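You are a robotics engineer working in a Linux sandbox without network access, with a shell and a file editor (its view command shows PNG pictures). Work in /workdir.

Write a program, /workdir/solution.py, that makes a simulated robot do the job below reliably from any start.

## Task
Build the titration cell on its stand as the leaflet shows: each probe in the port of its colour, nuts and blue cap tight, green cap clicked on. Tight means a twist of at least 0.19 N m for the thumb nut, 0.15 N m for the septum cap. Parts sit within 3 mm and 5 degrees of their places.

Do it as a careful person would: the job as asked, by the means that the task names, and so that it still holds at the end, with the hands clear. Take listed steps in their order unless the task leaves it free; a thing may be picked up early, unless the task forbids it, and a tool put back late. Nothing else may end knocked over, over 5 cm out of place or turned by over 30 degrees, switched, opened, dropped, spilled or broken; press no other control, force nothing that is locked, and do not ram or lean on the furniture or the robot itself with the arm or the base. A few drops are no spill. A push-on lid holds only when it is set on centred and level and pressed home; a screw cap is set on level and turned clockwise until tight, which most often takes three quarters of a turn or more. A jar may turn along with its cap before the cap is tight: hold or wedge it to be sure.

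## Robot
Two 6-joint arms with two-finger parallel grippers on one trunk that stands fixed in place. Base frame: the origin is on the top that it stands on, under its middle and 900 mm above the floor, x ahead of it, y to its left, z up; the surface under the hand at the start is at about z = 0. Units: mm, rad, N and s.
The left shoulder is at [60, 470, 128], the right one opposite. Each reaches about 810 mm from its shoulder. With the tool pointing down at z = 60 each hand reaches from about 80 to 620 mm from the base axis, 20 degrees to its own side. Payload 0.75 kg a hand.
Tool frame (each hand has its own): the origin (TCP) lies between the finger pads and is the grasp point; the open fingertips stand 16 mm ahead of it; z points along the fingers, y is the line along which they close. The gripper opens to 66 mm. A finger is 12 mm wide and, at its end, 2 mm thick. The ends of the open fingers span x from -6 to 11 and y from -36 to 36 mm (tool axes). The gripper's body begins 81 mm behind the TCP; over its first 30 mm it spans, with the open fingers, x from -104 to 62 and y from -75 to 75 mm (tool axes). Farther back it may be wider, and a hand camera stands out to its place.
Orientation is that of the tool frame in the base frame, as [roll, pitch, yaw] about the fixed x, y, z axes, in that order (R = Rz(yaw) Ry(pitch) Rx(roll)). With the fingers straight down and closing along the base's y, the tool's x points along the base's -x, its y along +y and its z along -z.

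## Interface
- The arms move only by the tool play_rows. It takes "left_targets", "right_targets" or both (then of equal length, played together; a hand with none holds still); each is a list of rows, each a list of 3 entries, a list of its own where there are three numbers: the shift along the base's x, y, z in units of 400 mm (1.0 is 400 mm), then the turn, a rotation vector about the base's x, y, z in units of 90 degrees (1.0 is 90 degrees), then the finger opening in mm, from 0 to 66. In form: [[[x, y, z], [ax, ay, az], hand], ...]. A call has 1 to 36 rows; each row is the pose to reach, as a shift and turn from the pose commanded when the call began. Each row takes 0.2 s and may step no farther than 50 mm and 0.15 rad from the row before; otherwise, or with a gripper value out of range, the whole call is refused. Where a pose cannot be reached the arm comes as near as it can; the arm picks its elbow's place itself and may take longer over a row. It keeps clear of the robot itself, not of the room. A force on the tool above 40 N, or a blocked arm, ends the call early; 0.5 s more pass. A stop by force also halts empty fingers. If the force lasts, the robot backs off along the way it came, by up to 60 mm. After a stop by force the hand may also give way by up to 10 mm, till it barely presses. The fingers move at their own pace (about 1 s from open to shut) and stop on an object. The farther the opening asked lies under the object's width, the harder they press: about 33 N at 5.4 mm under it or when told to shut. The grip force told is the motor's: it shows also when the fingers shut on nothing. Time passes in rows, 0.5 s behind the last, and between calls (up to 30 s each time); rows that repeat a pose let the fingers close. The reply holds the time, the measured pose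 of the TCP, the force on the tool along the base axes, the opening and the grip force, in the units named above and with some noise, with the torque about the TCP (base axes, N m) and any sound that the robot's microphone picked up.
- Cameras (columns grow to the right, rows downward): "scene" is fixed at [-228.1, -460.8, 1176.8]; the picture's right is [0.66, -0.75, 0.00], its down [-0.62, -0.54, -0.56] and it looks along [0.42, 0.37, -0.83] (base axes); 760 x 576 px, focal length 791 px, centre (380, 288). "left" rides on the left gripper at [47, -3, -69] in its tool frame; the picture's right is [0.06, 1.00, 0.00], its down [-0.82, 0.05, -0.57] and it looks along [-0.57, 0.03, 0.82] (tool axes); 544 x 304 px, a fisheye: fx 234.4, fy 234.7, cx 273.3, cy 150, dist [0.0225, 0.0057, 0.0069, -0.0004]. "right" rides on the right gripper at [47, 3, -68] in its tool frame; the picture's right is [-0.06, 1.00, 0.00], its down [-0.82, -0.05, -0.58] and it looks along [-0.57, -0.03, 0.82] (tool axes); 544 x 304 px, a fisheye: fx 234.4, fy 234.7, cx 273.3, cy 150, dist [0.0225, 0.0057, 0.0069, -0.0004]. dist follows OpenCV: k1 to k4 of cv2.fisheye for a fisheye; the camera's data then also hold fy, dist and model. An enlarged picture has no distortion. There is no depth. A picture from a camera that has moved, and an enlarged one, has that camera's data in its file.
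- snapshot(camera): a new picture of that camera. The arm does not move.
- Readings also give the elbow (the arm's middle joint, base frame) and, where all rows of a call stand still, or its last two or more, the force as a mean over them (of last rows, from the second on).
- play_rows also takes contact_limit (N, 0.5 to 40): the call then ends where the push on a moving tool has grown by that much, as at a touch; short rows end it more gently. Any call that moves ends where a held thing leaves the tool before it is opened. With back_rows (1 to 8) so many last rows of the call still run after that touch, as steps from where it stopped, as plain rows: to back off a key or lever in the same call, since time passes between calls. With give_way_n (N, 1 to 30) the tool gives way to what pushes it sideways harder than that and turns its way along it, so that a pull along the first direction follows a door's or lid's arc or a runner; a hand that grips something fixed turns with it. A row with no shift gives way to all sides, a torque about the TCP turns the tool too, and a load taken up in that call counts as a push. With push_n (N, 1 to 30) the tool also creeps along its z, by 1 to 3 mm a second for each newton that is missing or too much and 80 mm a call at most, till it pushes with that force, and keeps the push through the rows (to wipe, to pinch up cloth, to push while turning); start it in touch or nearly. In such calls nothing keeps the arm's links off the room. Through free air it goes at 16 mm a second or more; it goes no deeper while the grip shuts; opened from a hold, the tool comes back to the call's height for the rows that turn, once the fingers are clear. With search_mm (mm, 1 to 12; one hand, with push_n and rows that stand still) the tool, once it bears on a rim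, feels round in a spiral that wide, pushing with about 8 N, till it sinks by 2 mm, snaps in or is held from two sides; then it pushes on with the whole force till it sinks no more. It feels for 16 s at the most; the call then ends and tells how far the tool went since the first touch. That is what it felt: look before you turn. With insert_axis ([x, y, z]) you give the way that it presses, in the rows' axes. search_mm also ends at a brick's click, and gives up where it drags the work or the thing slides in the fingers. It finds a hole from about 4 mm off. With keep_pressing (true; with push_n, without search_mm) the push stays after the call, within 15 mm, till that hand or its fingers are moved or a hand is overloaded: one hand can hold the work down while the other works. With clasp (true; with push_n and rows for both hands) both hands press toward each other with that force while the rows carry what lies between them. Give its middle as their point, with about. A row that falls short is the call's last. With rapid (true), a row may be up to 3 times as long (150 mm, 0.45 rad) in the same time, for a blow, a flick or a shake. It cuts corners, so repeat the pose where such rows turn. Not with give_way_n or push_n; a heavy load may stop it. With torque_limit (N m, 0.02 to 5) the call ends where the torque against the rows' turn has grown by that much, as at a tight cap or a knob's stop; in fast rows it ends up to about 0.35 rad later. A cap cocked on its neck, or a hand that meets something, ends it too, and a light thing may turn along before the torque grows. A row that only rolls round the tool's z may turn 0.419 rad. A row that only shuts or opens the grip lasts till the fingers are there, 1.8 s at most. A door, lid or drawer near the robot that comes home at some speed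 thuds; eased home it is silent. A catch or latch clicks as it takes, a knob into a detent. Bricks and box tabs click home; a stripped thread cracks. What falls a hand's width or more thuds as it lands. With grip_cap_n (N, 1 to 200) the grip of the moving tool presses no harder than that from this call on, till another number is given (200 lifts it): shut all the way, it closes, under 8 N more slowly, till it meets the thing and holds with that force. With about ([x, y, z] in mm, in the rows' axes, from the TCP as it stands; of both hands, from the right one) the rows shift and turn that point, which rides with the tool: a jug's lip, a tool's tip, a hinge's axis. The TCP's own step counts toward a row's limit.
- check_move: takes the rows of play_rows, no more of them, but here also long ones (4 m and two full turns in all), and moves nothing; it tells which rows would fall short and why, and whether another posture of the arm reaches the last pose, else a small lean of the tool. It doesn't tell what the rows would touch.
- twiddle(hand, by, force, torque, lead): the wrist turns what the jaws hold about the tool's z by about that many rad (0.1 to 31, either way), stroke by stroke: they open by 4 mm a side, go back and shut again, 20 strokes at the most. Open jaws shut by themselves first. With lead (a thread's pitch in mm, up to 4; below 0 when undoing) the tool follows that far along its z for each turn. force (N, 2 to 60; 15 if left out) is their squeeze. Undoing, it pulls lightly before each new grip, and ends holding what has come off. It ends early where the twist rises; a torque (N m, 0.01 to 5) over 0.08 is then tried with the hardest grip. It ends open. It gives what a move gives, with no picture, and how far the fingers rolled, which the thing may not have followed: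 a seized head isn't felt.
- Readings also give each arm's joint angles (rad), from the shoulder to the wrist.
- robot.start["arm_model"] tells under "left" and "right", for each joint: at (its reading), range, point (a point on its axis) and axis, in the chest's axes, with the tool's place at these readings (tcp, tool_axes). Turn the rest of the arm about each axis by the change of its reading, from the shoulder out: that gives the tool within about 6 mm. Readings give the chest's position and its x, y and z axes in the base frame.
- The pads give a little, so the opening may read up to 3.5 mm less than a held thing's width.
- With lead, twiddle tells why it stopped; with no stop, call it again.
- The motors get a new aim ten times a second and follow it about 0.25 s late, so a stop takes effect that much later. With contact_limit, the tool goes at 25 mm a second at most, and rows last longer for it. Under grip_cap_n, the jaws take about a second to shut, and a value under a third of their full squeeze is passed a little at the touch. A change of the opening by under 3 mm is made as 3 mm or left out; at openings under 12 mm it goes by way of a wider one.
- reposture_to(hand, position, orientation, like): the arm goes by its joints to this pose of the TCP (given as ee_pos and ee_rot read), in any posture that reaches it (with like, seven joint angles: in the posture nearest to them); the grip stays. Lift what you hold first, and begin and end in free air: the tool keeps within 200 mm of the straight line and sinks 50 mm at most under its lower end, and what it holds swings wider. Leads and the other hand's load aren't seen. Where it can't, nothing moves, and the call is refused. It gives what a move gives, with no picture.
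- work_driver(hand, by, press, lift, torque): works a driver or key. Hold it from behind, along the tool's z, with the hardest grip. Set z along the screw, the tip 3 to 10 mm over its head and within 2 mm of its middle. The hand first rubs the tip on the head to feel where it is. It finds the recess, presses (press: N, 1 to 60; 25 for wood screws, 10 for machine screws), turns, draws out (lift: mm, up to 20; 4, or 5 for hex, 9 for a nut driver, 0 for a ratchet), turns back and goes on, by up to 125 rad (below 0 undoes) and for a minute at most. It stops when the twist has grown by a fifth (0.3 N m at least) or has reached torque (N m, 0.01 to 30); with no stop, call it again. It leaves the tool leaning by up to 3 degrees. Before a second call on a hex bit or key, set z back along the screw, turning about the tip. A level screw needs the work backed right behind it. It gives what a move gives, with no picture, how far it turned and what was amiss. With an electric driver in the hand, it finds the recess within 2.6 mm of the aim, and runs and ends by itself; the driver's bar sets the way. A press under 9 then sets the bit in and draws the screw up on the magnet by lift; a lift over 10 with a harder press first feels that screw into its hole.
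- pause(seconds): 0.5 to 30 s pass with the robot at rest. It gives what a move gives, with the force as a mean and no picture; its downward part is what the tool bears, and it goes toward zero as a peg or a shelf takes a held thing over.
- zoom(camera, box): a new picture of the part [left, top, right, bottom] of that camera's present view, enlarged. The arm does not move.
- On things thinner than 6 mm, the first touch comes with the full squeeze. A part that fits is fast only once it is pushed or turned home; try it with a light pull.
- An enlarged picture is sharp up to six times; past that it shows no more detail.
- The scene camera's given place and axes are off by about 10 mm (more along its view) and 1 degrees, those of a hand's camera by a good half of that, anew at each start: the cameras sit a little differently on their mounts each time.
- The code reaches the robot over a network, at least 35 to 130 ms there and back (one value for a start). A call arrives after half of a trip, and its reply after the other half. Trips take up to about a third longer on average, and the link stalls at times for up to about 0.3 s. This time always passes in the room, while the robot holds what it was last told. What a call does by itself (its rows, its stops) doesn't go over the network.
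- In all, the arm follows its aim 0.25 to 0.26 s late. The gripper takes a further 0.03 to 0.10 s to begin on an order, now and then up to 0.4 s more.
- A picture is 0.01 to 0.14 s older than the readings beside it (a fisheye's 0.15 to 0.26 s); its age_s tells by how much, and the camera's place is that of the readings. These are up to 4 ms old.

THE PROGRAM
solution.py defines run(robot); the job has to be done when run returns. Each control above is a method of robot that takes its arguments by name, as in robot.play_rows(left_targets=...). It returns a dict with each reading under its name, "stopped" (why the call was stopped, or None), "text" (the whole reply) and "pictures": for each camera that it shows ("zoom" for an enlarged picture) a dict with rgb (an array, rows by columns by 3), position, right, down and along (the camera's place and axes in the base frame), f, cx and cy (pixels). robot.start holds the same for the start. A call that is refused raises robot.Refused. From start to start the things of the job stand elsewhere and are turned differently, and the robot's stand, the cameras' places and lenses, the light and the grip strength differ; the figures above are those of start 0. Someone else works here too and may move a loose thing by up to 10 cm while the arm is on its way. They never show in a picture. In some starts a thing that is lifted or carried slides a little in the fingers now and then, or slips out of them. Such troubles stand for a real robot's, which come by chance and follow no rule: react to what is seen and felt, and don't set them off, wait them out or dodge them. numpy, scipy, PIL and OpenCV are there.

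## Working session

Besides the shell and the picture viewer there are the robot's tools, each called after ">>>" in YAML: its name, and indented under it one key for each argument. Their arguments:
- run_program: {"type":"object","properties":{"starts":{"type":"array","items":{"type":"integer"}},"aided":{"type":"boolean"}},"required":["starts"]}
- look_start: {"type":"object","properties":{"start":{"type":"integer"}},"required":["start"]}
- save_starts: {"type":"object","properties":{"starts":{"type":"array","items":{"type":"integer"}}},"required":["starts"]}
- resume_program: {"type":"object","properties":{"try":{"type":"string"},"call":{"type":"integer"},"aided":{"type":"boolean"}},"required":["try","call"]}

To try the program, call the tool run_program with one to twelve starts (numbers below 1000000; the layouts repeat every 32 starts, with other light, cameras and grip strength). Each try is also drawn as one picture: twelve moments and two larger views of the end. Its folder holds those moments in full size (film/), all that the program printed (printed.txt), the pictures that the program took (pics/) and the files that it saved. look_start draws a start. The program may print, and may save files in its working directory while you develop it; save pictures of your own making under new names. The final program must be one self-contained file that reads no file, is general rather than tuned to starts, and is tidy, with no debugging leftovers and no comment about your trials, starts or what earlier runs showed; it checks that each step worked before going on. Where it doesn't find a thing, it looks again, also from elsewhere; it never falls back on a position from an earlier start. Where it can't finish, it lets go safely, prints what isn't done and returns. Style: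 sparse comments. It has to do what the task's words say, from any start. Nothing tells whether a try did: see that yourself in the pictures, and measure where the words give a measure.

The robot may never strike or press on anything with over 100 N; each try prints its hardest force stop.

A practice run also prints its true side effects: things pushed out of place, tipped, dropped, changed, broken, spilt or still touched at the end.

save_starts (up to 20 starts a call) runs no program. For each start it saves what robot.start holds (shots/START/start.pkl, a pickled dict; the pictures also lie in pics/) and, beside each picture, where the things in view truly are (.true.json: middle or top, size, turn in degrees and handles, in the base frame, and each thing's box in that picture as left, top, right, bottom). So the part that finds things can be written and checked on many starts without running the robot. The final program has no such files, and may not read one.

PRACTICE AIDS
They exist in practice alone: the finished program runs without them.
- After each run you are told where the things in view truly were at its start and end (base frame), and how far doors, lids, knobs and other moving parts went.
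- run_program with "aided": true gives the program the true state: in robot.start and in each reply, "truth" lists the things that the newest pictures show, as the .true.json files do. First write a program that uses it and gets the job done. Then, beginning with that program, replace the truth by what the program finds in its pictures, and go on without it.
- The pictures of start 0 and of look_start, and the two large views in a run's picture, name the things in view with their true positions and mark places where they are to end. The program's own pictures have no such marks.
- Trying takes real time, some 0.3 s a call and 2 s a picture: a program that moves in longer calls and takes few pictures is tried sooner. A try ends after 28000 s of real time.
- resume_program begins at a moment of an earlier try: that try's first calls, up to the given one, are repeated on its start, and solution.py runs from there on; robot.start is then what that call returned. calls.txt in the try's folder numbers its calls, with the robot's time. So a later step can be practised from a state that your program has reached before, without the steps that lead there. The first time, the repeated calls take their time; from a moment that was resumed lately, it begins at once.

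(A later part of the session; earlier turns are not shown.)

```bash
cd /workdir; cat src/40_arm.py src/15_parts.py src/20_vision.py
```

```text
# ---------------------------------------------------------------- moving an arm

class Stopped(Trouble):
    """The robot ended a move early."""


def along(start, miss, share):
    return pose(start[:3, 3] + miss[3:] * share, miss[:3] * share) @ rot(log(start)[:3])


class Arm:
    """Moves a limb. Its joints are soft and stick, so each is led by its slack in the way it goes."""
    SLACK = np.array([2.2, 3, 7, 1.7, 3.2, 1.6]) / 1000
    SLACK_PER_LOAD = np.array([0, 1.35, 0, 0, 0, 0]) / 1000
    SAG = np.array([0, -2.8, -2, 0, -5, 0]) / 1000
    STIFFNESS = np.array([43, 300, 250, 10, 40, 10])

    def __init__(self, robot, limb):
        self.robot, self.limb, self.side = robot, limb, limb.side
        self.opening, self.held, self.held_width, self.exit = 66.0, None, 0.0, None
        self.take(robot.start)
        self.rebase()

    def take(self, reply):
        side = self.side
        turn = Rotation.from_euler("xyz", reply[side + "_ee_rot"]).as_rotvec()
        q = np.array(reply[side + "_joint angles"])[[0, 1, 3, 4, 5, 6]] * SIGNS[side]
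        self.limb.read(follow(side, q, pose(reply[side + "_ee_pos"], turn)))
        self.limb.age()
        self.limb.width, self.reply = reply[side + "_width"], reply

    def lead(self, q, way=0.0):
        load = gravity_load(chain(self.side, q))
        return q + self.SAG * load + way * (self.SLACK + self.SLACK_PER_LOAD * abs(load))

    def rebase(self):
        """Guesses the commanded pose, from which rows count; the next moves correct the guess."""
        self.aim, self.doubt = chain(self.side, self.lead(self.limb.q))[-1], 20.0

    def play(self, aims, **limits):
        """Commands joint angles, one set per row, or more rows where the steps are too long.
        Returns whether all rows were within reach."""
        poses = [self.aim]
        for T in (chain(self.side, q)[-1] for q in aims):
            start, miss = poses[-1], pose_miss(poses[-1], T)
            count = int(max(norm(miss[:3]) / .125, norm(miss[3:]) / 48)) + 1
            poses += [along(start, miss, (k + 1) / count) for k in range(count)]
        reached = True
        while len(poses) > 1:
            steps = (pose_miss(self.aim, T) for T in poses[1:37])
            steps = list(takewhile(lambda step: norm(step[:3]) < 1.8, steps))
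            poses = poses[len(steps):]
            reached &= self.send(steps, **limits)
            if self.reply["stopped"]:
                raise Stopped(self.reply["stopped"])
        return reached

    def send(self, steps, **limits):
        """Plays turns and shifts from the commanded pose. Returns whether they ran to their end."""
        rows = [[(step[3:] / 400).tolist(), (step[:3] / (np.pi / 2)).tolist(), float(self.opening)] for step in steps]
        self.take(self.robot.play_rows(**{self.side + "_targets": rows}, **limits))
        self.aim = along(self.aim, steps[-1], 1)
        ended = self.reply["stopped"] or "out of reach" in self.reply["text"] or "push_n" in limits
        if ended:
            self.rebase()
        if self.held and "snap" in self.reply.get("heard", ""):
            self.held.snapped = True
        if self.held and (self.limb.width < .5 * self.held_width or "left the tool" in self.reply["text"]):
            thing, self.held, thing.known = self.held, None, False
            thing.attach(GROUND)
            raise Trouble(f"the {thing.kind} has slipped out of the fingers")
        return not ended

    def move(self, path, force=np.zeros(3), touch=False, **limits):
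        """Goes through true joint angles, one set per row, and brings a force to bear over the first rows."""
        start = anchor = self.limb.q
        aims, zone = [], .0012
        for row, q in enumerate(map(self.limb.as_read, path), 1):
            anchor, frames = np.clip(anchor, q - zone, q + zone), chain(self.side, q)
            strain = force @ joint_twists(frames, frames[-1, :3, 3])[3:] / 1000 / self.STIFFNESS
            aims.append(self.lead(q, (q - anchor) / zone) + strain * min(1, row / (norm(force) // 4 + 1)))
        reached = self.play(aims + aims[-1:] * (3 if abs(q - start)[3] > .02 else 1), **limits)
        if reached and not (force.any() or touch):
            self.doubt += .06 + min(joint_travel(start, q) / 400, 1)
            gain = self.doubt / (self.doubt + 1)
            late = np.where(abs(q - anchor) > .9 * zone, q - self.limb.q, 0).clip(-.08, .08)
            miss = pose_miss(chain(self.side, q)[-1], chain(self.side, q - late)[-1])
            self.aim, self.doubt = along(self.aim, miss, gain), gain

    def go(self, *waypoints):
        """Moves by the joints, easing off at each waypoint."""
        path = [self.limb.angles]
        for q in waypoints:
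            shares = np.linspace(0, np.pi, int(joint_travel(path[-1], q) / 32) + 3)[1:]
            path += list(path[-1] + np.outer((1 - np.cos(shares)) / 2, q - path[-1]))
        self.move(path[1:])
        if joint_travel(self.limb.angles, path[-1]) > 70:
            raise Stopped("the arm fell short")

    def steer(self, part, *goals, any_yaw=True, step=10.0, **more):
        """Brings part, a pose in the tool frame, to each goal in a straight line."""
        part, path = self.limb.tool.local @ part, [self.limb.angles]
        for goal in goals:
            start = chain(self.side, path[-1])[-1] @ part
            miss = pose_miss(start, goal)
            if any_yaw:
                miss[:3] = swing(start[:3, 2], goal[:3, 2])
            count = int(max(norm(miss[3:]) / step, norm(miss[:3]) / .05)) + 2
            for share in np.sin(np.arange(1, count + 1) / count * np.pi / 2):
                path.append(follow(self.side, path[-1], along(start, miss, share), part, any_yaw))
        self.move(path[1:], **more)

    def shift(self, by, **more):
        self.steer(np.eye(4), pose(by) @ self.limb.tool.T, any_yaw=False, **more)

    def withdraw(self):
        """Leaves a narrow place in the direction, and as far as the point, noted on the way in."""
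        if self.exit:
            way, point = self.exit
            self.shift(way * max(way @ (point - self.limb.tool.T[:3, 3]), 0), step=14)
            self.exit = None

    def set_opening(self, opening):
        self.opening = opening
        self.send(np.zeros((1, 6)))

    def pinch(self, hold):
        """Shuts the fingers and tells whether they hold something of the right width; else they open again."""
        self.set_opening(0)
        if max(hold.width - 4.5, 1) < self.limb.width < hold.width + 4:
            return True
        self.set_opening(hold.opening)
        return False

    def relax(self):
        self.play([self.lead(self.limb.q)] * 2)

    def press(self, start, newtons):
        """Presses straight down from the joint angles start."""
        with suppress(Stopped):
            q = follow(self.side, start, pose(-EZ) @ chain(self.side, start)[-1])
            self.move([q] * int(newtons // 4 + 2), -EZ * newtons)

    def haul(self, goal, forces, lift):
        """Slowly draws a load to a pose of the tool, harder while it lags, and lifts it with so many newtons."""
        start, path = self.limb.tool.T, [self.limb.angles]
        miss = pose_miss(start, goal)
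        for share in np.linspace(0, 1, int(norm(miss[3:]) / 4) + 2):
            path.append(follow(self.side, path[-1], along(start, miss, share), self.limb.tool.local))
        way = unit(miss[3:])
        for newtons in forces:
            self.move(path, way * newtons + EZ * lift)
            if pose_miss(self.limb.tool.T, goal)[3:] @ way < 8:
                return
            path = path[-1:] * 6

    def feel_for_hole(self, newtons):
        self.send(np.zeros((2, 6)), push_n=newtons, search_mm=5, insert_axis=[0, 0, -1])

    def roll(self, by, pace, shift=np.zeros(3), **limits):
        """Shifts the hand and then turns the wrist."""
        shares = np.linspace(0, 1, int(abs(by) / pace) + 2)[0 if shift.any() else 1:]
        return self.send([np.r_[self.aim[:3, 2] * by * share, shift] for share in shares], **limits)

    def screw(self, hold, thread, angle, easy):
        """Turns what stands between the open fingers clockwise, stroke by stroke, by angle or till it is tight.
        Over the angle easy it is sure to run freely. Returns how far it went and whether it is tight."""
        went, tight, first, lead = 0.0, False, self.limb.T[:3, 3], -EZ * thread.pitch / (2 * np.pi)
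        self.relax()
        while went < angle - .2 and not tight:
            drift = self.limb.T[:3, 3] - (first + lead * went)
            self.roll(max(-2.7, min(self.limb.q[5], 2.6 - (angle - went))) - self.limb.q[5], .4, -drift / 2)
            if not self.pinch(hold):
                raise Trouble("the fingers found nothing to turn")
            start, end = self.limb.q[5], min(2.6, self.limb.q[5] + angle - went)
            while self.limb.q[5] < end - .15 and not tight:
                free = min(easy - went + start, end) - self.limb.q[5]
                by, pace = (free, .38) if free > .8 else (min(end - self.limb.q[5], 2.7), .08)
                if not self.roll(by, pace, lead * by, torque_limit=.15):
                    tight = self.tighten(thread.torque)
            went += self.limb.q[5] - start
            self.set_opening(hold.width + 9)
        return went, tight

    def tighten(self, torque):
        """Turns on in small steps while the twist is building up. Returns whether it has reached torque,
        or stays near it where the pads slide."""
        twists = []
        while self.limb.q[5] < 2.85 and len(twists) < 30:
            self.roll(.1 if twists[1:] and twists[-1] < torque - .07 else .05, .03)
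            twists.append(self.reply[self.side + "_moment"][2])
            if any(len(twists) >= count and np.mean(twists[-count:]) > share * torque
                   for count, share in ((1, 1.3), (3, 1), (8, .82))):
                return True
            if len(twists) > 2 and max(twists[-2:]) < .09:
                break
        return False
# ---------------------------------------------------------------- the parts

DECK, HEAD_HEIGHT, ROD_TOP, PLATE, RACK_TOP = 36.0, 125.0, 153.0, 14.4, 74.5
RODS = [polar(66, a * DEG)[:2] for a in (90, 210, 330)]
PORTS = {name: polar(30, a * DEG)[:2] for name, a in
         (("electrode", 45), ("drying tube", 135), ("dosing tip", 225), ("drain tube", 315))}
SLOTS = {"drain tube": (-75, 80, 8), "drying tube": (-25, 80, 61),
         "dosing tip": (25, 80, 8), "electrode": (75, 80, 8)}


def stand_shape():
    solids = [block((-80, 80), (-85, 85), (0, DECK), BEIGE, 3.8),
              lathe([(46.2, DECK), (46.2, DECK + 6)], SLATE, bore=39.2, lip=(0, 2))]
    solids += [lathe([(3, DECK), (3, ROD_TOP - 2), (1.8, ROD_TOP)], STEEL, at) for at in RODS]
    return Shape(solids, turn=2 * np.pi)


def head_shape():
    plan = np.array([carry(rot(a * DEG * EZ), [x, y, 0])[:2] for a in (0, 120, 240)
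                     for x, y in ((3.2, 77.6), (-3.2, 77.6), (8.6, 74.4), (-8.6, 74.4), (0, -53))])
    plate = Solid([(x, y, z) for x, y in plan for z in (0, PLATE)], GREY)
    marks = []
    for at, colour, inner in zip(PORTS.values(), (BLUE, GREEN, YELLOW, RED), (7.5, 8.5, 6, 6)):
        marks += [rim(inner + 4, PLATE, colour, at), rim(inner, PLATE, colour, at, (-1, 0))]
    return Shape([plate, drum(10.5, PLATE - 1, 32, .8)], marks, 2 * np.pi)


def rack_shape():
    legs = [block((x - 3.8, x + 3.8), (60.3, 99.7), (3, 60), GREY) for x in (-101, 101)]
    return Shape([block((-125, 125), (-110, 110), (0, 3), GREY),
                  block((-104.8, 104.8), (60.3, 99.7), (59, RACK_TOP), GREY, 1), *legs], turn=2 * np.pi)


def glass_shape(colour):
    return Shape([lathe([(29.2, 19), (47.2, 40), (47.2, 81.3)], colour),
                  lathe([(29.2, 0), (29.2, 19)], colour)])


def bars(length, width, zs, colour, bevel):
    return [block((-length, length), (-width, width), zs, colour, bevel, rot(EZ * yaw)) for yaw in (0, np.pi / 2)]


def tube_probe(colour):
    return Shape([lathe([(7.05, 66), (7.05, 108.5), (5.55, 110)], colour), drum(2, 0, 66, .5)])


def drying_tube_shape():
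    solids = [lathe([(12.1, 16.2), (12.1, 26.7)], GREEN), lathe([(12.1, 26.7), (12.1, 67)], ORANGE),
              drum(12, 66.8, 71, .1), drum(8.7, 71, 80, .5), drum(6.5, 0, 16, .5)]
    return Shape(solids, [rim(12.1, z, colour, out=(0, 1), faces=((1, 0), (-1, 0)))
                          for z, colour in ((26.7, GREEN), (66.9, ORANGE))])


SHAPES = {
    "stand": stand_shape(),
    "rack": rack_shape(),
    "head": head_shape(),
    "seal ring": Shape([drum(50, 7, 12, .6, ORANGE, bore=39), drum(42.6, 0, 7, .6, ORANGE, bore=39)]),
    "centring ring": Shape([drum(38.8, 0, 16, 1, BLACK, bore=30.65, lip=(1.45, 1.45))]),
    "glass": glass_shape(GLASS),
    "blue cap": Shape([drum(15.65, 0, 21.2, 1, BLUE)], [rim(5.4, 21.2, BLACK)]),
    "green cap": Shape([lathe([(12, 0), (12.4, .5), (12.4, 13.3), (10.6, 15.1)], GREEN),
                        drum(3, 15, 19, .8, GREEN)]),
    "septum": Shape([drum(9.7, 6.1, 14, .7, RED), drum(6.1, 0, 6.1, 1.1, RED)]),
    "nut": Shape([drum(13.2, 6, 17, .85, BLACK), drum(7, 0, 6, .3)], [rim(3.3, 17, BLACK)]),
    "cross": Shape(bars(18.3, 4.3, (9.5, 11.5), WHITE, .9) + bars(19, 5, (0, 9), None, 1), turn=np.pi / 2),
    "drain tube": tube_probe(RED),
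    "dosing tip": tube_probe(YELLOW),
    "electrode": Shape([lathe([(8, 66), (8, 107), (6.9, 108.1)], BLUE), drum(4.8, 108, 118, .8),
                        drum(5, 0, 66, .5)]),
    "drying tube": drying_tube_shape(),
}
# What a hand's camera sees of the cross on the table, of the cross in the glass, and of the glass.
CROSS_NEAR = Shape(bars(19, 5, (0, 12), WHITE, 2.8))
CROSS_TOP = Shape(bars(17.6, 3.6, (10.5, 11), WHITE, .2), trim=lambda p: abs(p[:, :2]).max(1) > 4.4)
GLASS_RIM = Shape([drum(5, 0, 1, .1)], [rim(47.2, 81.3, GLASS * 1.5)])


# ---------------------------------------------------------------- pictures

def balance_of(rgb):
    """Gains that turn the table, the most common bright surface, grey."""
    pixels = cv2.blur(rgb, (5, 5))[::4, ::4].reshape(-1, 3).astype(float) + 1
    level = pixels.mean(1)
    pixels = pixels[(level > np.percentile(level, 55)) & (pixels.max(1) < 252)]
    return 1 / np.median(pixels / pixels.mean(1, keepdims=True), axis=0)


class Picture:
    def __init__(self, data, balance):
        axes = np.array([data["right"], data["down"], data["along"]]).T
        self.stated = pose(data["position"], Rotation.from_matrix(axes).as_rotvec())
        self.f = data["f"]
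        self.centre = np.array([data["cx"], data["cy"]]) - .5
        self.size = np.array(data["rgb"].shape[1::-1])
        image = data["rgb"].astype(np.float32) * balance.astype(np.float32)
        self.levels = [cv2.GaussianBlur(image, (0, 0), .6)]
        for _ in range(4):
            self.levels.append(cv2.pyrDown(self.levels[-1]))

    def pixel(self, points):
        return points[..., :2] / np.maximum(points[..., 2:], 1) * self.f + self.centre

    def inside(self, uv, border=3):
        return ((uv > border) & (uv < self.size - border)).all(-1)

    def sample(self, uv, level=0):
        grid = (uv.reshape(len(uv), -1, 2) / 2 ** level).astype(np.float32, copy=False)
        out = cv2.remap(self.levels[level], grid, None, cv2.INTER_LINEAR,
                        borderMode=cv2.BORDER_REPLICATE)
        return out.reshape(*uv.shape[:-1], 3)

    def project(self, T, points, normals):
        """Pixels, outward picture normals and pixels per mm of edge points."""
        points, normals = carry(T, points), (normals @ T[:3, :3].T)[:, :2]
        length = np.maximum(norm(normals, axis=1), 1e-6)
        return self.pixel(points), normals / length[:, None], self.f / np.maximum(points[:, 2], 1) / length

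    def support(self, uv, normals, colours, gap):
        """How clearly (-1 to 1) each edge shows at each of its places uv[edge, place]."""
        level = int(np.clip(np.log2(gap), 0, 4))
        across = (normals[:, None] * gap).astype(np.float32)
        inner, outer = self.sample(uv - across, level), self.sample(uv + across, level)
        step = ((inner - outer) @ colours[:, :, None].astype(np.float32))[..., 0]
        return np.clip(step / (2 * (inner[..., 1] + outer[..., 1]) + 40), -1, 1)

    def find_edges(self, uv, normals, colours, reach):
        """Offsets along the normals to the best edges, and their strengths."""
        offsets = np.arange(-reach - 2, reach + 2.1, .5)
        line = uv[:, None] + normals[:, None] * offsets[:, None]
        along = normals[:, None, ::-1] * (1, -1)
        profile = sum(self.sample(line + along * k) for k in (-1.2, 0, 1.2)) / 3
        step = ((profile[:, :-4] - profile[:, 4:]) @ colours[:, :, None])[..., 0]
        step /= 2 * profile.mean((1, 2))[:, None] + 20
        left, middle, right = step[:, :-2], step[:, 1:-1], step[:, 2:]
        offsets = offsets[3:-3]
        strength = np.where((middle >= left) & (middle > right), middle, 0).clip(0)
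        best = np.arange(len(uv)), (np.sqrt(strength) * np.exp(-.7 * (offsets / reach) ** 2)).argmax(1)
        bend = np.minimum(left - 2 * middle + right, -1e-9)[best]
        return offsets[best[1]] + np.clip(.25 * (left - right)[best] / bend, -.5, .5), strength[best]


def in_view(picture, T, points, blockers):
    """Which points of a thing at T (camera frame) show in the picture."""
    points = carry(T, points)
    seen = picture.inside(picture.pixel(points)) & (points[:, 2] > 15)
    length = dot(points, points)

    def passes(body, place, grow):
        middle = carry(place, body.middle)
        miss = points * np.clip(points @ middle / length, 0, 1)[:, None] - middle
        return seen & (dot(miss, miss) < (body.radius + grow) ** 2)

    for shape, place, grow in blockers:
        if seen.any() and passes(shape, place, grow).any():
            back = inv(place)
            for solid in shape.solids:
                near = passes(solid, place, grow)
                if near.any():
                    seen[near] = ~solid.hides(carry(back, points[near]), back[:3, 3], grow)
    return seen


class Match:
    """Fit of a shape to a picture, from a guess T (camera frame) with covariance spread."""

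    def __init__(self, picture, shape, T, spread, blockers):
        self.picture, self.shape, self.guess, self.blockers = picture, shape, T, blockers
        self.spread = spread + np.diag([1e-10] * 3 + [1e-6] * 3)
        self.prior = np.linalg.inv(self.spread)
        self.twist, self.info = np.zeros(6), np.zeros((6, 6))
        self.score = self.shown = self.count = self.surprise = 0
        if not self.gather():
            return
        reach = self.shift()
        for k in range(6):
            if k in (0, 3) and not self.gather():
                return
            self.refine(max(1.5, reach * .62 ** k))
        self.surprise = self.twist @ self.prior @ self.twist

    @property
    def T(self):
        return self.guess @ exp(self.twist)

    def gather(self):
        edges = self.shape.outline(inv(self.T)[:3, 3], 260)
        seen = in_view(self.picture, self.T, edges[0], self.blockers)
        self.points, self.normals, self.colours = (e[seen] for e in edges)
        self.count, self.shown = seen.sum(), seen.sum() / max(len(seen), 1)
        return self.count >= 12

    def lay_out(self):
        uv, normals, scale = self.picture.project(self.T, self.points, self.normals)
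        return uv, normals, scale, np.c_[cross(self.points, self.normals), self.normals] * scale[:, None]

    def shift(self):
        """Slides the outline over the picture, in several sizes or turns if these are in doubt.
        Returns how far its edges may still be off."""
        uv, normals, _, J = self.lay_out()
        slide = np.linalg.solve(normals.T @ normals + np.eye(2) * .01, normals.T @ J)
        root = np.linalg.cholesky(self.spread)
        _, doubts, modes = np.linalg.svd((J - normals @ slide) @ root / np.sqrt(len(J)), full_matrices=False)
        count = min(int(doubts[0] / 1.5), 4)
        mode = root @ modes[0] * (count > 0)
        doubts[0] /= 2 * count + 1
        reach, spread = np.clip(2.5 * norm(doubts), 2.5, 9), self.spread - np.outer(mode, mode) * .9
        cover = slide @ spread @ slide.T + np.eye(2) * .5
        span = np.minimum(3.5 * np.sqrt(np.diag(cover)), 110)
        if span.max() < 5 and not count:
            return max(reach, span.max())
        gap = np.clip(span.max() / 14, 1.3, min(4, np.ptp(uv, axis=0).max() / 7 + 1.3))
        gap = max(gap, doubts[0]) if count else gap
        steps = [np.arange(-(s // gap), s // gap + 1) * gap for s in span]
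        grid = np.stack(np.meshgrid(*steps), -1).reshape(-1, 2)
        i, weight, best = thin(len(uv), 70), np.linalg.inv(cover), -np.inf
        for k in np.arange(-count, count + 1) * 2.8 / (count + .5):
            uv, normals, _ = self.picture.project(self.guess @ exp(mode * k), self.points[i], self.normals[i])
            score = self.picture.support(uv[:, None] + grid, normals, self.colours[i], gap).mean(0)
            score -= .008 * (dot(grid @ weight, grid) + k * k)
            if score.max() > best:
                best, self.twist = score.max(), mode * k + spread @ slide.T @ weight @ grid[score.argmax()]
        return max(reach, 1.5 * gap)

    def refine(self, reach):
        uv, normals, scale, J = self.lay_out()
        offset, strength = self.picture.find_edges(uv, normals, self.colours, reach)
        noise = np.hypot(max(.25, reach / 6), .1 * scale)
        trust = np.clip(strength, 0, 1) * (strength > .3) / noise ** 2 * min(1, 24 / len(uv))
        # A seventh unknown takes up that edges show a little outside or inside their places.
        J = np.c_[J, np.hypot(.2, .08 * scale)]
        prior = np.eye(7)
        prior[:6, :6] = self.prior
        step = np.zeros(7)
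        for k in range(5):
            miss = offset - J @ step
            weight = trust / (1 + (miss / np.maximum(2 * noise, reach / (k + 1))) ** 2) ** 2
            H = J.T @ (J * weight[:, None])
            step = np.linalg.solve(H + prior, J.T @ (weight * offset) - prior[:, :6] @ self.twist)
        self.twist = self.twist + step[:6]
        self.info = H[:6, :6] - np.outer(H[6, :6], H[6, :6]) / (H[6, 6] + 1)
        self.miss = (offset - J @ step) / scale
        self.fits = np.clip(strength / .7, 0, 1) * (abs(offset - J @ step) < np.maximum(.8, .4 * scale))
        self.score = self.fits.mean()
```

```bash
cd /workdir; sed -n 1,300p src/45_plan.py
```

```text
# ---------------------------------------------------------------- planning

Stance = namedtuple("Stance", "cost index above")
Plan = namedtuple("Plan", "cost side hold slope grip")
Drag = namedtuple("Drag", "cost rod shift swept blocking")
Thread = namedtuple("Thread", "pitch turns torque")
TILTS = 0, 12, 24, 33, 40, 45
STEEP = TILTS + (52, 58, 64)


@dataclass(frozen=True)
class Hold:
    """How a part is pinched: its width there, the height of the fingertips and their offsets from its axis,
    the hand's angles to choose from (degrees), and the share of the usual margins that is kept.
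    A tilted hand reaches less deep over a high rim, as the wall curves into its way."""
    width: float
    tips: float
    wall: float = 0.0
    rim: float = 0.0
    back: float = 0.0
    pad: float = 2.0
    spare: float = 22.0
    release: float = 8.0
    lift: float = 70.0
    step: int = 15
    tilts: tuple = TILTS
    leans: tuple = (0,)
    skews: tuple = (0,)
    care: float = 1.0

    @property
    def opening(self):
        return self.width + self.spare

    def grips(self, tilt=0, lean=0, skew=0, wall=1):
        """Poses of the tool in the part's frame, all round the part."""
        tilt, lean = tilt * DEG, lean * DEG
        tips, ahead = max(self.tips, self.rim - 22 / np.tan(tilt + .2)), 7 * np.sin(tilt) * (self.rim > 0) - self.back
        height = tips + 8 * np.cos(tilt) + (9.5 - self.pad) * np.sin(tilt) + abs(lean) * self.width / 2
        slope = rot(EZ * skew * DEG) @ rot(EX * lean) @ rot(-EY * tilt) @ DOWN @ pose((-self.pad, 0, 8 - TIP))
        return [rot(EZ * yaw * DEG) @ pose((ahead, wall * self.wall, height)) @ slope
                for yaw in range(0, 360, self.step)]

    def ways(self):
        """How far the hand slopes, with its grips, the most upright first."""
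        ways = product(self.tilts, self.leans, self.skews, (1, -1) if self.wall else (1,))
        return sorted(((way[0] + 2 * abs(way[1]) + abs(way[2]) / 2, self.grips(*way)) for way in ways),
                      key=lambda way: way[0])

    def finer(self):
        return replace(self, tilts=tuple(range(self.tilts[0], self.tilts[-1] + 1, 4)), care=.4,
                       spare=self.spare if self.wall else min(self.spare, 12), step=self.step if self.back else 10)

    def cramped(self, shape):
        """For a part that only has to be got out of a corner."""
        return replace(self.finer(), tilts=(*range(0, 48, 6), 48, 51, 54, 57), lift=45,
                       skews=(0, -18, 18) if self.back else (0,),
                       leans=tuple(range(-24, 25, 8)) if shape.width < 45 else (0,))


HOLDS = {
    "centring ring": Hold(8.2, 7.5, wall=34.7, spare=16),
    "glass": Hold(3, 58, wall=45.7, rim=81.3, spare=18, lift=60),
    "cross": Hold(10, 3, back=16, pad=3.5, spare=14, step=90),
    "seal ring": Hold(11, 3, wall=44.5, spare=16),
    "head": Hold(21, PLATE + 2.5),
    "nut": Hold(26.4, 3.5, pad=0, spare=18),
    "septum": Hold(19.4, 7),
    "blue cap": Hold(31.3, 4, pad=0, spare=18),
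    "drain tube": Hold(14, 88, spare=12, lift=82, tilts=STEEP),
    "dosing tip": Hold(14, 88, spare=12, lift=82, tilts=STEEP),
    "electrode": Hold(16, 88, spare=12, lift=82, tilts=STEEP),
    "drying tube": Hold(24.2, 50, spare=12, lift=50, tilts=STEEP),
    "green cap": Hold(24.8, 3, spare=18),
}
# The fingers reach the bottom of the glass only nearly shut, and with the hand turned to pass between the rods.
INTO_GLASS = Hold(10, 4.5, back=-14, pad=3.5, spare=12, release=4, lift=120, step=90, tilts=(13,))
TURNING_LIFT = 36.0
ROD = Hold(6, 54, back=-8, spare=26, lift=60, tilts=STEEP)
BAR = Hold(39.4, 62, spare=18, lift=75, step=180, tilts=(0, 12, 24, 33))
LONGEST_PULL = 125.0
# The stand, pulled by a rod, turns like a trailer whose hitch has a length between these.
HITCHES = 110, 400


def with_margin(points, reach=0.0):
    """Adds to each point the room it needs, which grows with its distance from the fingertips."""
    return np.c_[points, .05 * np.minimum(norm(points, axis=1) + reach, 300)]


@cache
def hand_points(opening):
    fingers = finger_shapes(0).surface(6)
    fingers = fingers[fingers[:, 2] < TIP - 5]
    return [with_margin(fingers + np.sign(fingers[:, 1:2]) * EY * opening / 2), with_margin(HAND.surface(11))]


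def supposed(thing, moved):
    if moved.get(thing) is not None:
        return moved[thing]
    return supposed(thing.parent, moved) @ thing.local if isinstance(thing.parent, Thing) else thing.T


def backed(T, by, slant):
    """A tool pose drawn back: straight up, or along the fingers."""
    return T @ pose(-EZ * by) if slant else pose(EZ * by) @ T


class Room:
    """What an arm has to keep clear of, with some things moved or (None) taken away."""
    FOREARM_POINTS = with_margin(FOREARM.surface(22), 300)

    def __init__(self, world, side, moved={}, more=()):
        bodies = [*world.fixtures(), *more]
        bodies += [(t.shape, supposed(t, moved)) for t in world.things if t.known and moved.get(t, 0) is not None]
        self.side, self.limb = side, world.limbs[side]
        self.solids = [(solid, inv(T)) for shape, T in bodies for solid in shape.solids]
        corners = [carry(T, solid.corners) for shape, T in bodies for solid in shape.solids]
        self.low, self.high = np.array([c.min(0) for c in corners]), np.array([c.max(0) for c in corners])

    def gap(self, points, margins, most, floor=True):
        margins = np.broadcast_to(margins, len(points))
        least = min((points[:, 2] - margins).min(), most) if floor else most
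        low, high = self.low - most - margins.max(), self.high + most + margins.max()
        for i in np.flatnonzero(((low < points.max(0)) & (high > points.min(0))).all(1)):
            near = ((points > low[i]) & (points < high[i])).all(1)
            if near.any():
                solid, back = self.solids[i]
                least = min(least, (solid.distance(carry(back, points[near])) - margins[near]).min())
        return least

    def arm_gap(self, q, opening, load=None, most=18.0, care=1.0):
        frames = chain(self.side, q)
        clouds = [(frames[-1], points) for points in hand_points(round(opening))]
        clouds += [(frames[2], self.FOREARM_POINTS)] + ([] if load is None else [(frames[-1], load)])
        return min(self.gap(carry(T, points[:, :3]), points[:, 3] * care, most) for T, points in clouds)

    def stance(self, tools, opening, column, care=1.0, slant=False):
        """The cost, index and upper joint angles of the best tool pose to come down to, or None."""
        options, best = [], None
        for i, T in enumerate(tools):
            ends = (solve_joints(self.side, backed(T, height, slant)) for height in (column, 0))
            ends = list(takewhile(lambda q: self.limb.allows(q, SPARE * max(care, 0)), ends))
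            if len(ends) == 2 and abs(ends[0] - ends[1]).max() < 1:
                stretched = 200 * max(0, .78 - ends[0][2]) ** 2
                options.append((12 * abs(ends[1][3]) + ends[1][5] ** 2 / 2 + stretched, i, ends))
        for cost, i, (high, low) in sorted(options, key=lambda option: option[:2]):
            if best and cost >= best.cost:
                break
            gap = 7.0
            for share in np.linspace(0, 1, int(column / 30) + 2):
                if gap > 1:
                    q = follow(self.side, low + (high - low) * share, backed(tools[i], column * share, slant))
                    gap = self.arm_gap(q, opening, most=gap, care=care)
            cost += (7 - gap) ** 2 / 2
            if gap > 1 and not (best and cost >= best.cost):
                best = Stance(cost, i, high)
        return best

    def some_stance(self, tools, opening, column, slant=False):
        """A stance for a move that was planned before, if need be with less margin than then."""
        for care in (1, .4, -.3):
            stance = self.stance(tools, opening, column, care, slant)
            if stance:
                return stance
        raise Trouble("there is no room for the hand")

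    def route(self, start, goal, opening, load=None):
        """Waypoints from start to goal, by way of raised postures where the straight way is not free."""
        nodes = [start, *raised(self.side, start), *raised(self.side, goal), goal]
        half, last = len(nodes) // 2, len(nodes) - 1

        @cache
        def free(a, b, margin, care):
            ends = [self.arm_gap(q, opening, load, care=care) for q in (start, goal)]
            shares = np.linspace(0, 1, int(joint_travel(nodes[a], nodes[b]) / min(22, 6 + margin)) + 2)[1:]
            for share in sorted(shares, key=lambda share: share * 7.3 % 1):
                q = nodes[a] + (nodes[b] - nodes[a]) * share
                needed = min(margin, *(gap - 2 + joint_travel(q, end) * margin / 160
                                       for gap, end in zip(ends, (start, goal))))
                if not self.limb.allows(q, -.01) or self.arm_gap(q, opening, load, needed + 1, care) < needed:
                    return False
            return True

        ways = [list(dict.fromkeys((0, a, b, last))) for a in range(half) for b in range(half, last + 1)]
        ways.sort(key=lambda way: sum(joint_travel(nodes[a], nodes[b]) + 40 for a, b in zip(way, way[1:])))
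        for margins, way in product(((16, 1), (8, 1), (2, 1), (2, .3)), ways):
            if all(free(*leg, *margins) for leg in sorted(zip(way, way[1:]), key=lambda leg: leg[0] < half <= leg[1])):
                return [nodes[i] for i in way[1:]]
        raise Trouble("there is no free way for the arm")


def raised(side, q):
    """Postures with the wrist higher and, as needed or by choice, nearer, or with the hand swung up."""
    x, y, z = chain(side, q)[4, :3, 3] - shoulder(side)
    for rise, share, swung in ((50, 1, 0), (110, 1, 0), (180, 1, 0), (270, 1, 0), (60, .75, 0), (180, .7, 0),
                               (300, .6, 0), (60, 1, .2), (150, 1, .3)):
        height = min(z + rise, 500)
        radius = np.clip(np.hypot(x, y) * share, 220, np.sqrt(592 ** 2 - height ** 2))
        change = posture(side, radius, 0, height + 128 - LINKS[5, 2])[1:3] - q[1:3]
        up = q + np.r_[0, change, 0, 0, 0]
        if abs(q[3]) < .6:
            up[4] = np.clip(q[4] - change.sum() - swung, .3, 2)
        yield up
    for slant in (False, True):
        yield follow(side, q, backed(chain(side, q)[-1], 90, slant))


class Seat:
    """Where a part of a kind is let go. It may first touch at mouth above that, comes down from column,
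    is pressed with push, may stand high by slack while it is held, and has some play sideways."""

    def __init__(self, kind, parent, nominal, mouth=0.0, column=0.0, push=6.0, slack=4.0, play=.7,
                 thread=None, glass=None):
        self.kind, self.parent, self.nominal, self.column = kind, parent, nominal, max(column, mouth + 28)
        self.mouth, self.push, self.slack, self.play, self.thread = mouth, push, slack, play, thread
        self.inside = mouth - min(mouth, 7) / 2
        self.glass, self.hold = glass, INTO_GLASS if glass else HOLDS[kind]
        self.keyed, self.snaps = (kind == name and parent is not GROUND for name in ("head", "green cap"))

    @property
    def local(self):
        """In the glass, the seat lies halfway between its axis and the stand's."""
        return pose(self.glass.local[:3, 3] * (.5, .5, 0)) @ self.nominal if self.glass else self.nominal

    @property
    def T(self):
        return self.parent.T @ self.local

    def options(self, grip):
        """The poses on its parent that a part in this grip may be given."""
        if self.glass:
            return [self.local @ rot(EZ * (np.arctan2(-y, -x) - yaw_of(grip))) for x, y in RODS]
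        return [self.local @ rot(EZ * yaw * DEG) for yaw in range(0, 360, 360 if self.keyed else 15)]

    def offset(self, thing):
        """A part's tilt, its distance from the seat's axis and its height above the seat."""
        T = inv(self.T) @ thing.T
        return angle_between(T[:3, 2], EZ), norm(T[:2, 3]), T[2, 3]

    def guides(self, thing):
        tilt, aside, height = self.offset(thing)
        return self.mouth and tilt < 10 * DEG and aside < 4 and height < self.inside

    def has(self, thing):
        if not thing.fitted or self.thread:
            return thing.fitted and self.guides(thing)
        if self.snaps:
            return thing.snapped
        tilt, aside, height = self.offset(thing)
        return tilt < 4.5 * DEG and aside < (1.8 if self.glass else 2.5) and height + tilt * thing.shape.width / 4 < 2.8


def seats(world):
    """The parts' seats, in the leaflet's order."""
    stand, head = world["stand"], world["head"]

    def on(kind, parent, z, at=(0, 0), **more):
        return Seat(kind, parent, pose((*at, z)), **more)

    return [on("centring ring", stand, DECK + 1, mouth=6, column=130),
            on("glass", stand, DECK + 1, mouth=17, column=130, play=1.5),
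            on("cross", stand, DECK + 5, column=120, push=0, play=1.7, glass=world["glass"]),
            on("seal ring", stand, HEAD_HEIGHT - 13, mouth=8, column=55),
            on("head", stand, HEAD_HEIGHT - 1, mouth=29, push=8),
            *[on("nut", stand, ROD_TOP - 8, rod, mouth=8, slack=5, thread=Thread(1, 5.55, .3)) for rod in RODS],
            on("septum", head, 25.5, mouth=7, push=16),
            on("blue cap", head, 27, mouth=13, slack=8, thread=Thread(3, 1.4, .26)),
            *[on(kind, head, PLATE - depth, PORTS[kind], mouth=depth, push=8) for kind, depth in
              (("drain tube", 66), ("dosing tip", 66), ("electrode", 66), ("drying tube", 13))],
            on("green cap", world["drying tube"], 71, mouth=9, push=24)]


def room_for(world, side, thing, parent, moved={}):
    """The room without a part that is taken from parent or set on it. See INTO_GLASS for the cross."""
    gone = [thing] + [world["glass"], parent] * (thing.kind == "cross" and parent is not GROUND)
    return Room(world, side, {**moved, **dict.fromkeys(gone)})


def plan_picks(world, thing, start, hold, keyed=False, moved={}):
    """Yields ways to take a thing at start, the most upright first; if keyed, one for each turn about it."""
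    rooms = {side: Room(world, side, {**moved, thing: None}) for side in SIDES if reach(side, start[:3, 3]) < 830}
    for (slope, grips), side in product(hold.ways(), rooms):
        for choice in [[grip] for grip in grips] if keyed else [grips]:
            stance = rooms[side].stance([start @ grip for grip in choice], hold.opening, hold.lift, hold.care)
            if stance:
                yield Plan(slope + stance.cost, side, hold, slope, choice[stance.index])


def plan_place(world, thing, picks, seat, failed=(), moved={}):
    """The best of the picks with which the thing can be set on the seat, or None."""
    rooms, best = {side: room_for(world, side, thing, seat.parent, moved) for side in SIDES}, None
    for plan in picks:
        if best and plan.slope >= best.cost:
            break
        failures = sum((other.side, other.slope, other.hold) == (plan.side, plan.slope, plan.hold) for other in failed)
        stance = failures < 3 and rooms[plan.side].stance(
            [seat.parent.T @ local @ plan.grip for local in seat.options(plan.grip)],
            plan.hold.width + plan.hold.release, seat.column, plan.hold.care if seat.parent is not GROUND else 1)
        if stance and not (best and best.cost <= plan.cost + stance.cost + 14 * failures):
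```

```bash
cd /workdir; sed -n 300,560p src/45_plan.py; cat src/90_run.py
```

```text
        if stance and not (best and best.cost <= plan.cost + stance.cost + 14 * failures):
            best = plan._replace(cost=plan.cost + stance.cost + 14 * failures)
    return best


def plan_transfer(world, thing, start, seat, hold, failed=(), moved={}):
    """The best plan by which one arm takes the thing from start to its seat, or None."""
    return plan_place(world, thing, plan_picks(world, thing, start, hold, seat.keyed, moved), seat, failed, moved)


def plan_turn(world, thing):
    """The arm that can spin its upright hand round a nut or a cap."""
    hold, plans = HOLDS[thing.kind], []
    grips = hold.grips()
    for care, (side, limb) in product((1, .3), world.limbs.items()):
        room = Room(world, side, {thing: None})
        stance = room.stance([thing.T @ grip for grip in grips], hold.opening, TURNING_LIFT, care)
        if stance:
            q = solve_joints(side, thing.T @ grips[stance.index])
            if all(room.arm_gap(np.r_[q[:5], roll], hold.opening, care=care) > 0 for roll in np.linspace(-2.7, 2.7, 12)):
                cost = stance.cost + joint_travel(limb.angles, q) / 100 - 100 * care
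                plans.append(Plan(cost, side, replace(hold, lift=TURNING_LIFT), 0, grips[stance.index]))
    if not plans:
        raise Trouble(f"no arm has room to turn the {thing.kind}")
    return min(plans, key=lambda plan: plan.cost)


def slot_seat(world, kind, slot):
    return Seat(kind, world["rack"], slot, RACK_TOP - slot[2, 3], HOLDS[kind].lift)


def plan_probe(world, seat, failed=(), moved={}):
    thing = world[seat.kind]
    for hold in (seat.hold, seat.hold.finer()):
        plan = plan_transfer(world, thing, thing.T, seat, hold, failed, moved)
        if plan:
            return plan._replace(cost=plan.cost + 100 * (hold.care < 1))


def plan_order(world, waiting):
    """The order of the seats in which the probes least hinder each other."""
    @cache
    def best(left):
        moved, orders = {world[seat.kind]: seat.T for seat in waiting if seat not in left}, []
        for seat in left:
            plan, rest = plan_probe(world, seat, (), moved), best(tuple(other for other in left if other is not seat))
            orders.append((norm([plan.cost if plan else 999, rest[0]], 6), [seat] + rest[1]))
        return min(orders, key=lambda order: order[0], default=(0, []))

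    return best(tuple(waiting))[1]


def free_spots(world, thing, avoid):
    """Places on the table or the mat where the thing has room, with how much."""
    spots = np.array([(x, y, 9.0) for x in range(20, 680, 16) for y in range(-640, 641, 16)])
    spots = spots[np.minimum(reach("left", spots), reach("right", spots)) < 600]
    bodies = world.fixtures() + [(t.shape, t.T) for t in world.things if t.known and t is not thing] + avoid
    gaps = np.min([solid.distance(carry(inv(T), spots + EZ * z)) for shape, T in bodies for solid in shape.solids
                   for z in (0, 55) if solid.high[2] > 5], axis=0) - thing.shape.width / 2
    for spot, gap in zip(spots[gaps > 15], gaps[gaps > 15]):
        height = world.ground_at(thing, spot)[0]
        if height != 2:
            yield np.array([*spot[:2], height]), gap


def plan_relay(world, thing, goal, onward=lambda T: True, avoid=[], failed=()):
    """A stop on the table, from which the thing can go onward to the goal, and the plan to get there; or None."""
    def strain(place, gap):
        there = min(max(reach(side, place), reach(side, thing.middle), 570) for side in sides)
        further = min(max(reach(side, place), 520) + max(reach(side, goal), 480) for side in SIDES)
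        return there + 2 * further - 2 * min(gap, 70) + .05 * norm(place - thing.middle)

    for hold in (HOLDS[thing.kind], HOLDS[thing.kind].cramped(thing.shape)):
        picks = sorted(plan_picks(world, thing, thing.T, hold), key=lambda plan: plan.cost)
        sides, tried = {plan.side for plan in picks}, []
        picks = sorted((plan for side in sides for plan in [p for p in picks if p.side == side][:8]),
                       key=lambda plan: plan.slope)
        for place, _ in sorted(free_spots(world, thing, avoid) if picks else [], key=lambda spot: strain(*spot)):
            if len(tried) < 70 and all(norm(place - other) > 30 for other in tried):
                tried.append(place)
                stop = Seat(thing.kind, GROUND, pose(place, EZ * yaw_of(thing.T)), column=hold.lift, push=0)
                plan = plan_place(world, thing, picks, stop, failed)
                if plan and onward(stop.T):
                    return stop, plan


def plan_move(world, thing, seat, failed=()):
    """The seat itself or a stop on the way to it, and the plan to take the thing there; or None."""
    if thing.kind in SLOTS:
        plan = plan_probe(world, seat, failed)
        return plan and (seat, plan)
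    for hold in (seat.hold, seat.hold.finer()):
        plan = plan_transfer(world, thing, thing.T, seat, hold, failed)
        move = (seat, plan) if plan else plan_relay(
            world, thing, seat.T[:3, 3], lambda T: plan_transfer(world, thing, T, seat, hold), failed=failed)
        if move:
            return move
    return plan_relay(world, thing, seat.T[:3, 3], failed=failed)


def upright_room(world, place):
    """By how many mm the better arm can reach past a place with its hand upright above the cell."""
    rooms = []
    for side, limb in world.limbs.items():
        x, y, _ = place - shoulder(side)
        radius, waist = np.hypot(x, y), (np.arctan2(y, x) - limb.errors[0]) * SIDES[side]
        rooms.append(min(524 - radius, radius - 230, (waist - LOWEST[0] - SPARE[0]) * radius))
    return max(rooms)


def site_room(world, T):
    return min(upright_room(world, place) for place in carry(T, np.c_[RODS + [(0, 0)], np.zeros(4)]))


def trail(T, rod, shift, hitch, share=1.0):
    """The stand's pose when one rod has been pulled by shift; the rest swings in behind it, as a trailer does."""
    ahead = swing(T[:3, :3] @ rod * (1, 1, 0), shift)[2]
    turn = ahead - 2 * np.arctan(np.tan(ahead / 2) * np.exp(-norm(shift) * share / hitch))
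    return pose(carry(T, rod) + shift * share, EZ * turn) @ rot(log(T)[:3]) @ pose(-rod)


def pulled(side, foot, shift):
    """The frame of a rod's foot after a pull, turned along with the arm."""
    before = (foot[:3, 3] - shoulder(side)) * (1, 1, 0)
    return pose(foot[:3, 3] + shift, swing(before, before + shift))


def plan_pull(world, rod, shift, moved={}):
    """How to pull a rod by shift, or else by a part of it: that part and the plan, in the frame of the rod's foot."""
    stand = world["stand"]
    foot, shift = pose(carry(stand.T, rod)), shift / np.ceil(norm(shift) / LONGEST_PULL)
    for care, part in product((1, .4), [shift * share for share in (1, .6, .35) if share == 1 or share * norm(shift) > 40]):
        ends, plans = [trail(stand.T, rod, part, hitch) for hitch in HITCHES], []
        for side in SIDES:
            rooms = [Room(world, side, {**moved, stand: T}) for T in (stand.T, *ends)]
            end, space = pulled(side, foot, part), (ROD.opening, ROD.lift, care, True)
            for tilt in ROD.tilts:
                grips = [grip for grip in ROD.grips(tilt) if world.limbs[side].allows(solve_joints(side, foot @ grip))
                         and all(room.stance([end @ grip], *space) for room in rooms[1:])]
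                stance = rooms[0].stance([foot @ grip for grip in grips], *space)
                if stance:
                    plans.append(Plan(tilt + stance.cost, side, ROD, tilt, grips[stance.index]))
                    break
        if plans:
            return part, min(plans, key=lambda plan: plan.cost)


def pick_cost(world, thing, moved={}):
    holds = HOLDS[thing.kind], HOLDS[thing.kind].cramped(thing.shape)
    return next((plan.cost + 40 * (hold.care < 1) for hold in holds
                 for plan in plan_picks(world, thing, thing.T, hold, moved=moved)), 999)


class Sweep:
    """Tells what the stand or the rack would run into on its way over the table."""

    def __init__(self, world, thing):
        self.foot = thing.shape.solids[0]
        self.parts = [t for t in world.things if t.known and t.parent is GROUND and t.kind in HOLDS]
        self.fixed = Room(world, "left", dict.fromkeys(self.parts + world.group(thing)))
        outline = self.foot.surface(14) * (1, 1, 0)
        self.outline = outline[(abs(outline) > self.foot.high - 10).any(1) & (abs(outline).max(1) > 70)] + EZ * 2
        self.start, self.at_first = thing.T[:3, 3], self.gap(thing.T)

    def gap(self, T):
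        return self.fixed.gap(carry(T, self.outline), 0, 15, floor=False)

    def is_free(self, poses):
        return all(self.gap(T) >= min(12, self.at_first - 3 + norm(T[:3, 3] - self.start) / 15) for T in poses)

    def blocking(self, poses):
        """The parts in the way; the first pose is the final one, round which they need room to be picked."""
        return [t for t in self.parts if min(self.foot.distance(carry(inv(T) @ t.T, t.shape.corners) * (1, 1, 0)).min()
                                             - 14 * (k < 2) for k, T in enumerate(poses)) < 8]


def lean(side, places, z):
    """About how far (degrees) a hand has to lean outward to get to places at the height z."""
    tilts, (x, y, _) = np.arange(0, 91, 3) * DEG, (places - shoulder(side)).T
    limits = 200 * np.sin(tilts) + np.sqrt(590 ** 2 - (z - 128 + 200 * np.cos(tilts)) ** 2)
    beyond = np.maximum(0, LOWEST[0] + SPARE[0] - np.arctan2(y, x) * SIDES[side]) * np.hypot(x, y)
    return np.interp(np.hypot(x, y), np.maximum.accumulate(limits), tilts / DEG) + beyond / 4


def rack_shifts(world, kinds):
    """Shifts of the rack, and a function of the stand's pose that tells how hard the probes are to bring
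    from each of them."""
    rack, walls = world["rack"], Room(world, "left", dict.fromkeys(world.things))
    shifts = np.array([(x, y, 0.0) for x in range(-160, 161, 16) for y in range(-288, 289, 16)])
    outline = carry(rack.T, Sweep(world, rack).outline)
    shifts = shifts[[not shift.any() or walls.gap(outline + shift, 0, 15, floor=False) > 12 for shift in shifts]]
    leans = np.array([[lean(side, world[kind].middle + shifts, 200) for kind in kinds] for side in SIDES])
    effort = 6 * shifts.any(1) + .02 * norm(shifts, axis=1)

    def costs(T):
        ports = carry(T, [(*PORTS[kind], 0) for kind in kinds])
        worst = np.maximum(leans, [lean(side, ports, 270)[:, None] for side in SIDES]).min(0).max(0)
        apart = norm(np.maximum(abs(carry(inv(rack.T), T[:3, 3] - shifts)[:, :2]) - (125, 110), 0), axis=1)
        return np.maximum(worst, 40) + effort + np.maximum(0, 120 - apart) * shifts.any(1) / 2

    return shifts, costs


def plan_drag(world):
    """Where to pull the stand so that an upright hand reaches its threads, and the probes get there; or None."""
    def strain(T):
        room = site_room(world, T)
        return 999 if room < 4 else probe_costs(T).min() + 1.5 * max(0, 24 - room)

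    stand, probe_costs = world["stand"], rack_shifts(world, SLOTS)[1]
    sweep, options, best = Sweep(world, stand), [], None
    for at, x, y in product(RODS, range(-420, 201, 15), range(-300, 301, 15)):
        rod, shift = np.array([*at, 0]), np.array([x, y, 0.0])
        if norm(shift) > 25 and angle_between(stand.T[:3, :3] @ rod, shift) < 80 * DEG:
            cost = max(strain(trail(stand.T, rod, shift, hitch)) for hitch in HITCHES) + .04 * norm(shift)
            options.append((cost, rod, shift))
    for cost, rod, shift in sorted(options, key=lambda option: option[0]):
        if cost > (best.cost if best else 300):
            break
        shares = np.linspace(1, 0, int(norm(shift) / 20) + 1, endpoint=False)
        swept = [trail(stand.T, rod, shift, hitch, share) for share in shares for hitch in HITCHES]
        if sweep.is_free(swept):
            blocking = sweep.blocking(swept)
            cost += 4 * len(blocking)
            if (not best or cost < best.cost) and plan_pull(world, rod, shift, dict.fromkeys(blocking)):
                best = Drag(cost, rod, shift, swept, blocking)
    if best:
        after = {stand: best.swept[0], **dict.fromkeys(best.blocking)}
        best.blocking.extend(t for t in sweep.parts if t not in after
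                             and pick_cost(world, t, after) > max(pick_cost(world, t) + 8, 36))
    return best


def plan_bar(world, goal, moved={}):
    """How to hold the rack by its bar so as to slide it to goal, or None."""
    rack = world["rack"]
    for care, tilt, side in product((1, .4), BAR.tilts, SIDES):
        here, there = Room(world, side, moved), Room(world, side, {**moved, rack: goal})
        for x in (0, -50, 50, -94, 94):
            grips = [pose((x, 80, 0)) @ grip for grip in BAR.grips(tilt)]
            grips = [grip for grip in grips if there.stance([goal @ grip], BAR.opening, BAR.lift, care)]
            stance = here.stance([rack.T @ grip for grip in grips], BAR.opening, BAR.lift, care)
            if stance:
                return Plan(tilt + stance.cost, side, BAR, tilt, grips[stance.index])


def plan_slide(world, kinds):
    """Where to slide the rack so that these probes are clearly easier to bring to the stand; or None."""
    rack = world["rack"]
    shifts, costs = rack_shifts(world, kinds)
    sweep, costs = Sweep(world, rack), costs(world["stand"].T)
    present = costs[~shifts.any(1)][0]
    for i in takewhile(lambda i: present > 50 and costs[i] < present, np.argsort(costs)):
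        shares = np.linspace(1, 0, int(norm(shifts[i]) / 20) + 1, endpoint=False)
        swept = [pose(shifts[i] * share) @ rack.T for share in shares]
        if sweep.is_free(swept) and plan_bar(world, swept[0], dict.fromkeys(sweep.blocking(swept))):
            return Drag(costs[i], None, shifts[i], swept, sweep.blocking(swept))
def run(robot):
    job = Job(robot)
    try:
        job.build()
    except (Trouble, robot.Refused) as trouble:
        print("Stopped:", trouble)
    left = job.finish()
    print("Not done: " + ", ".join(left) if left else "The cell is built.")
```

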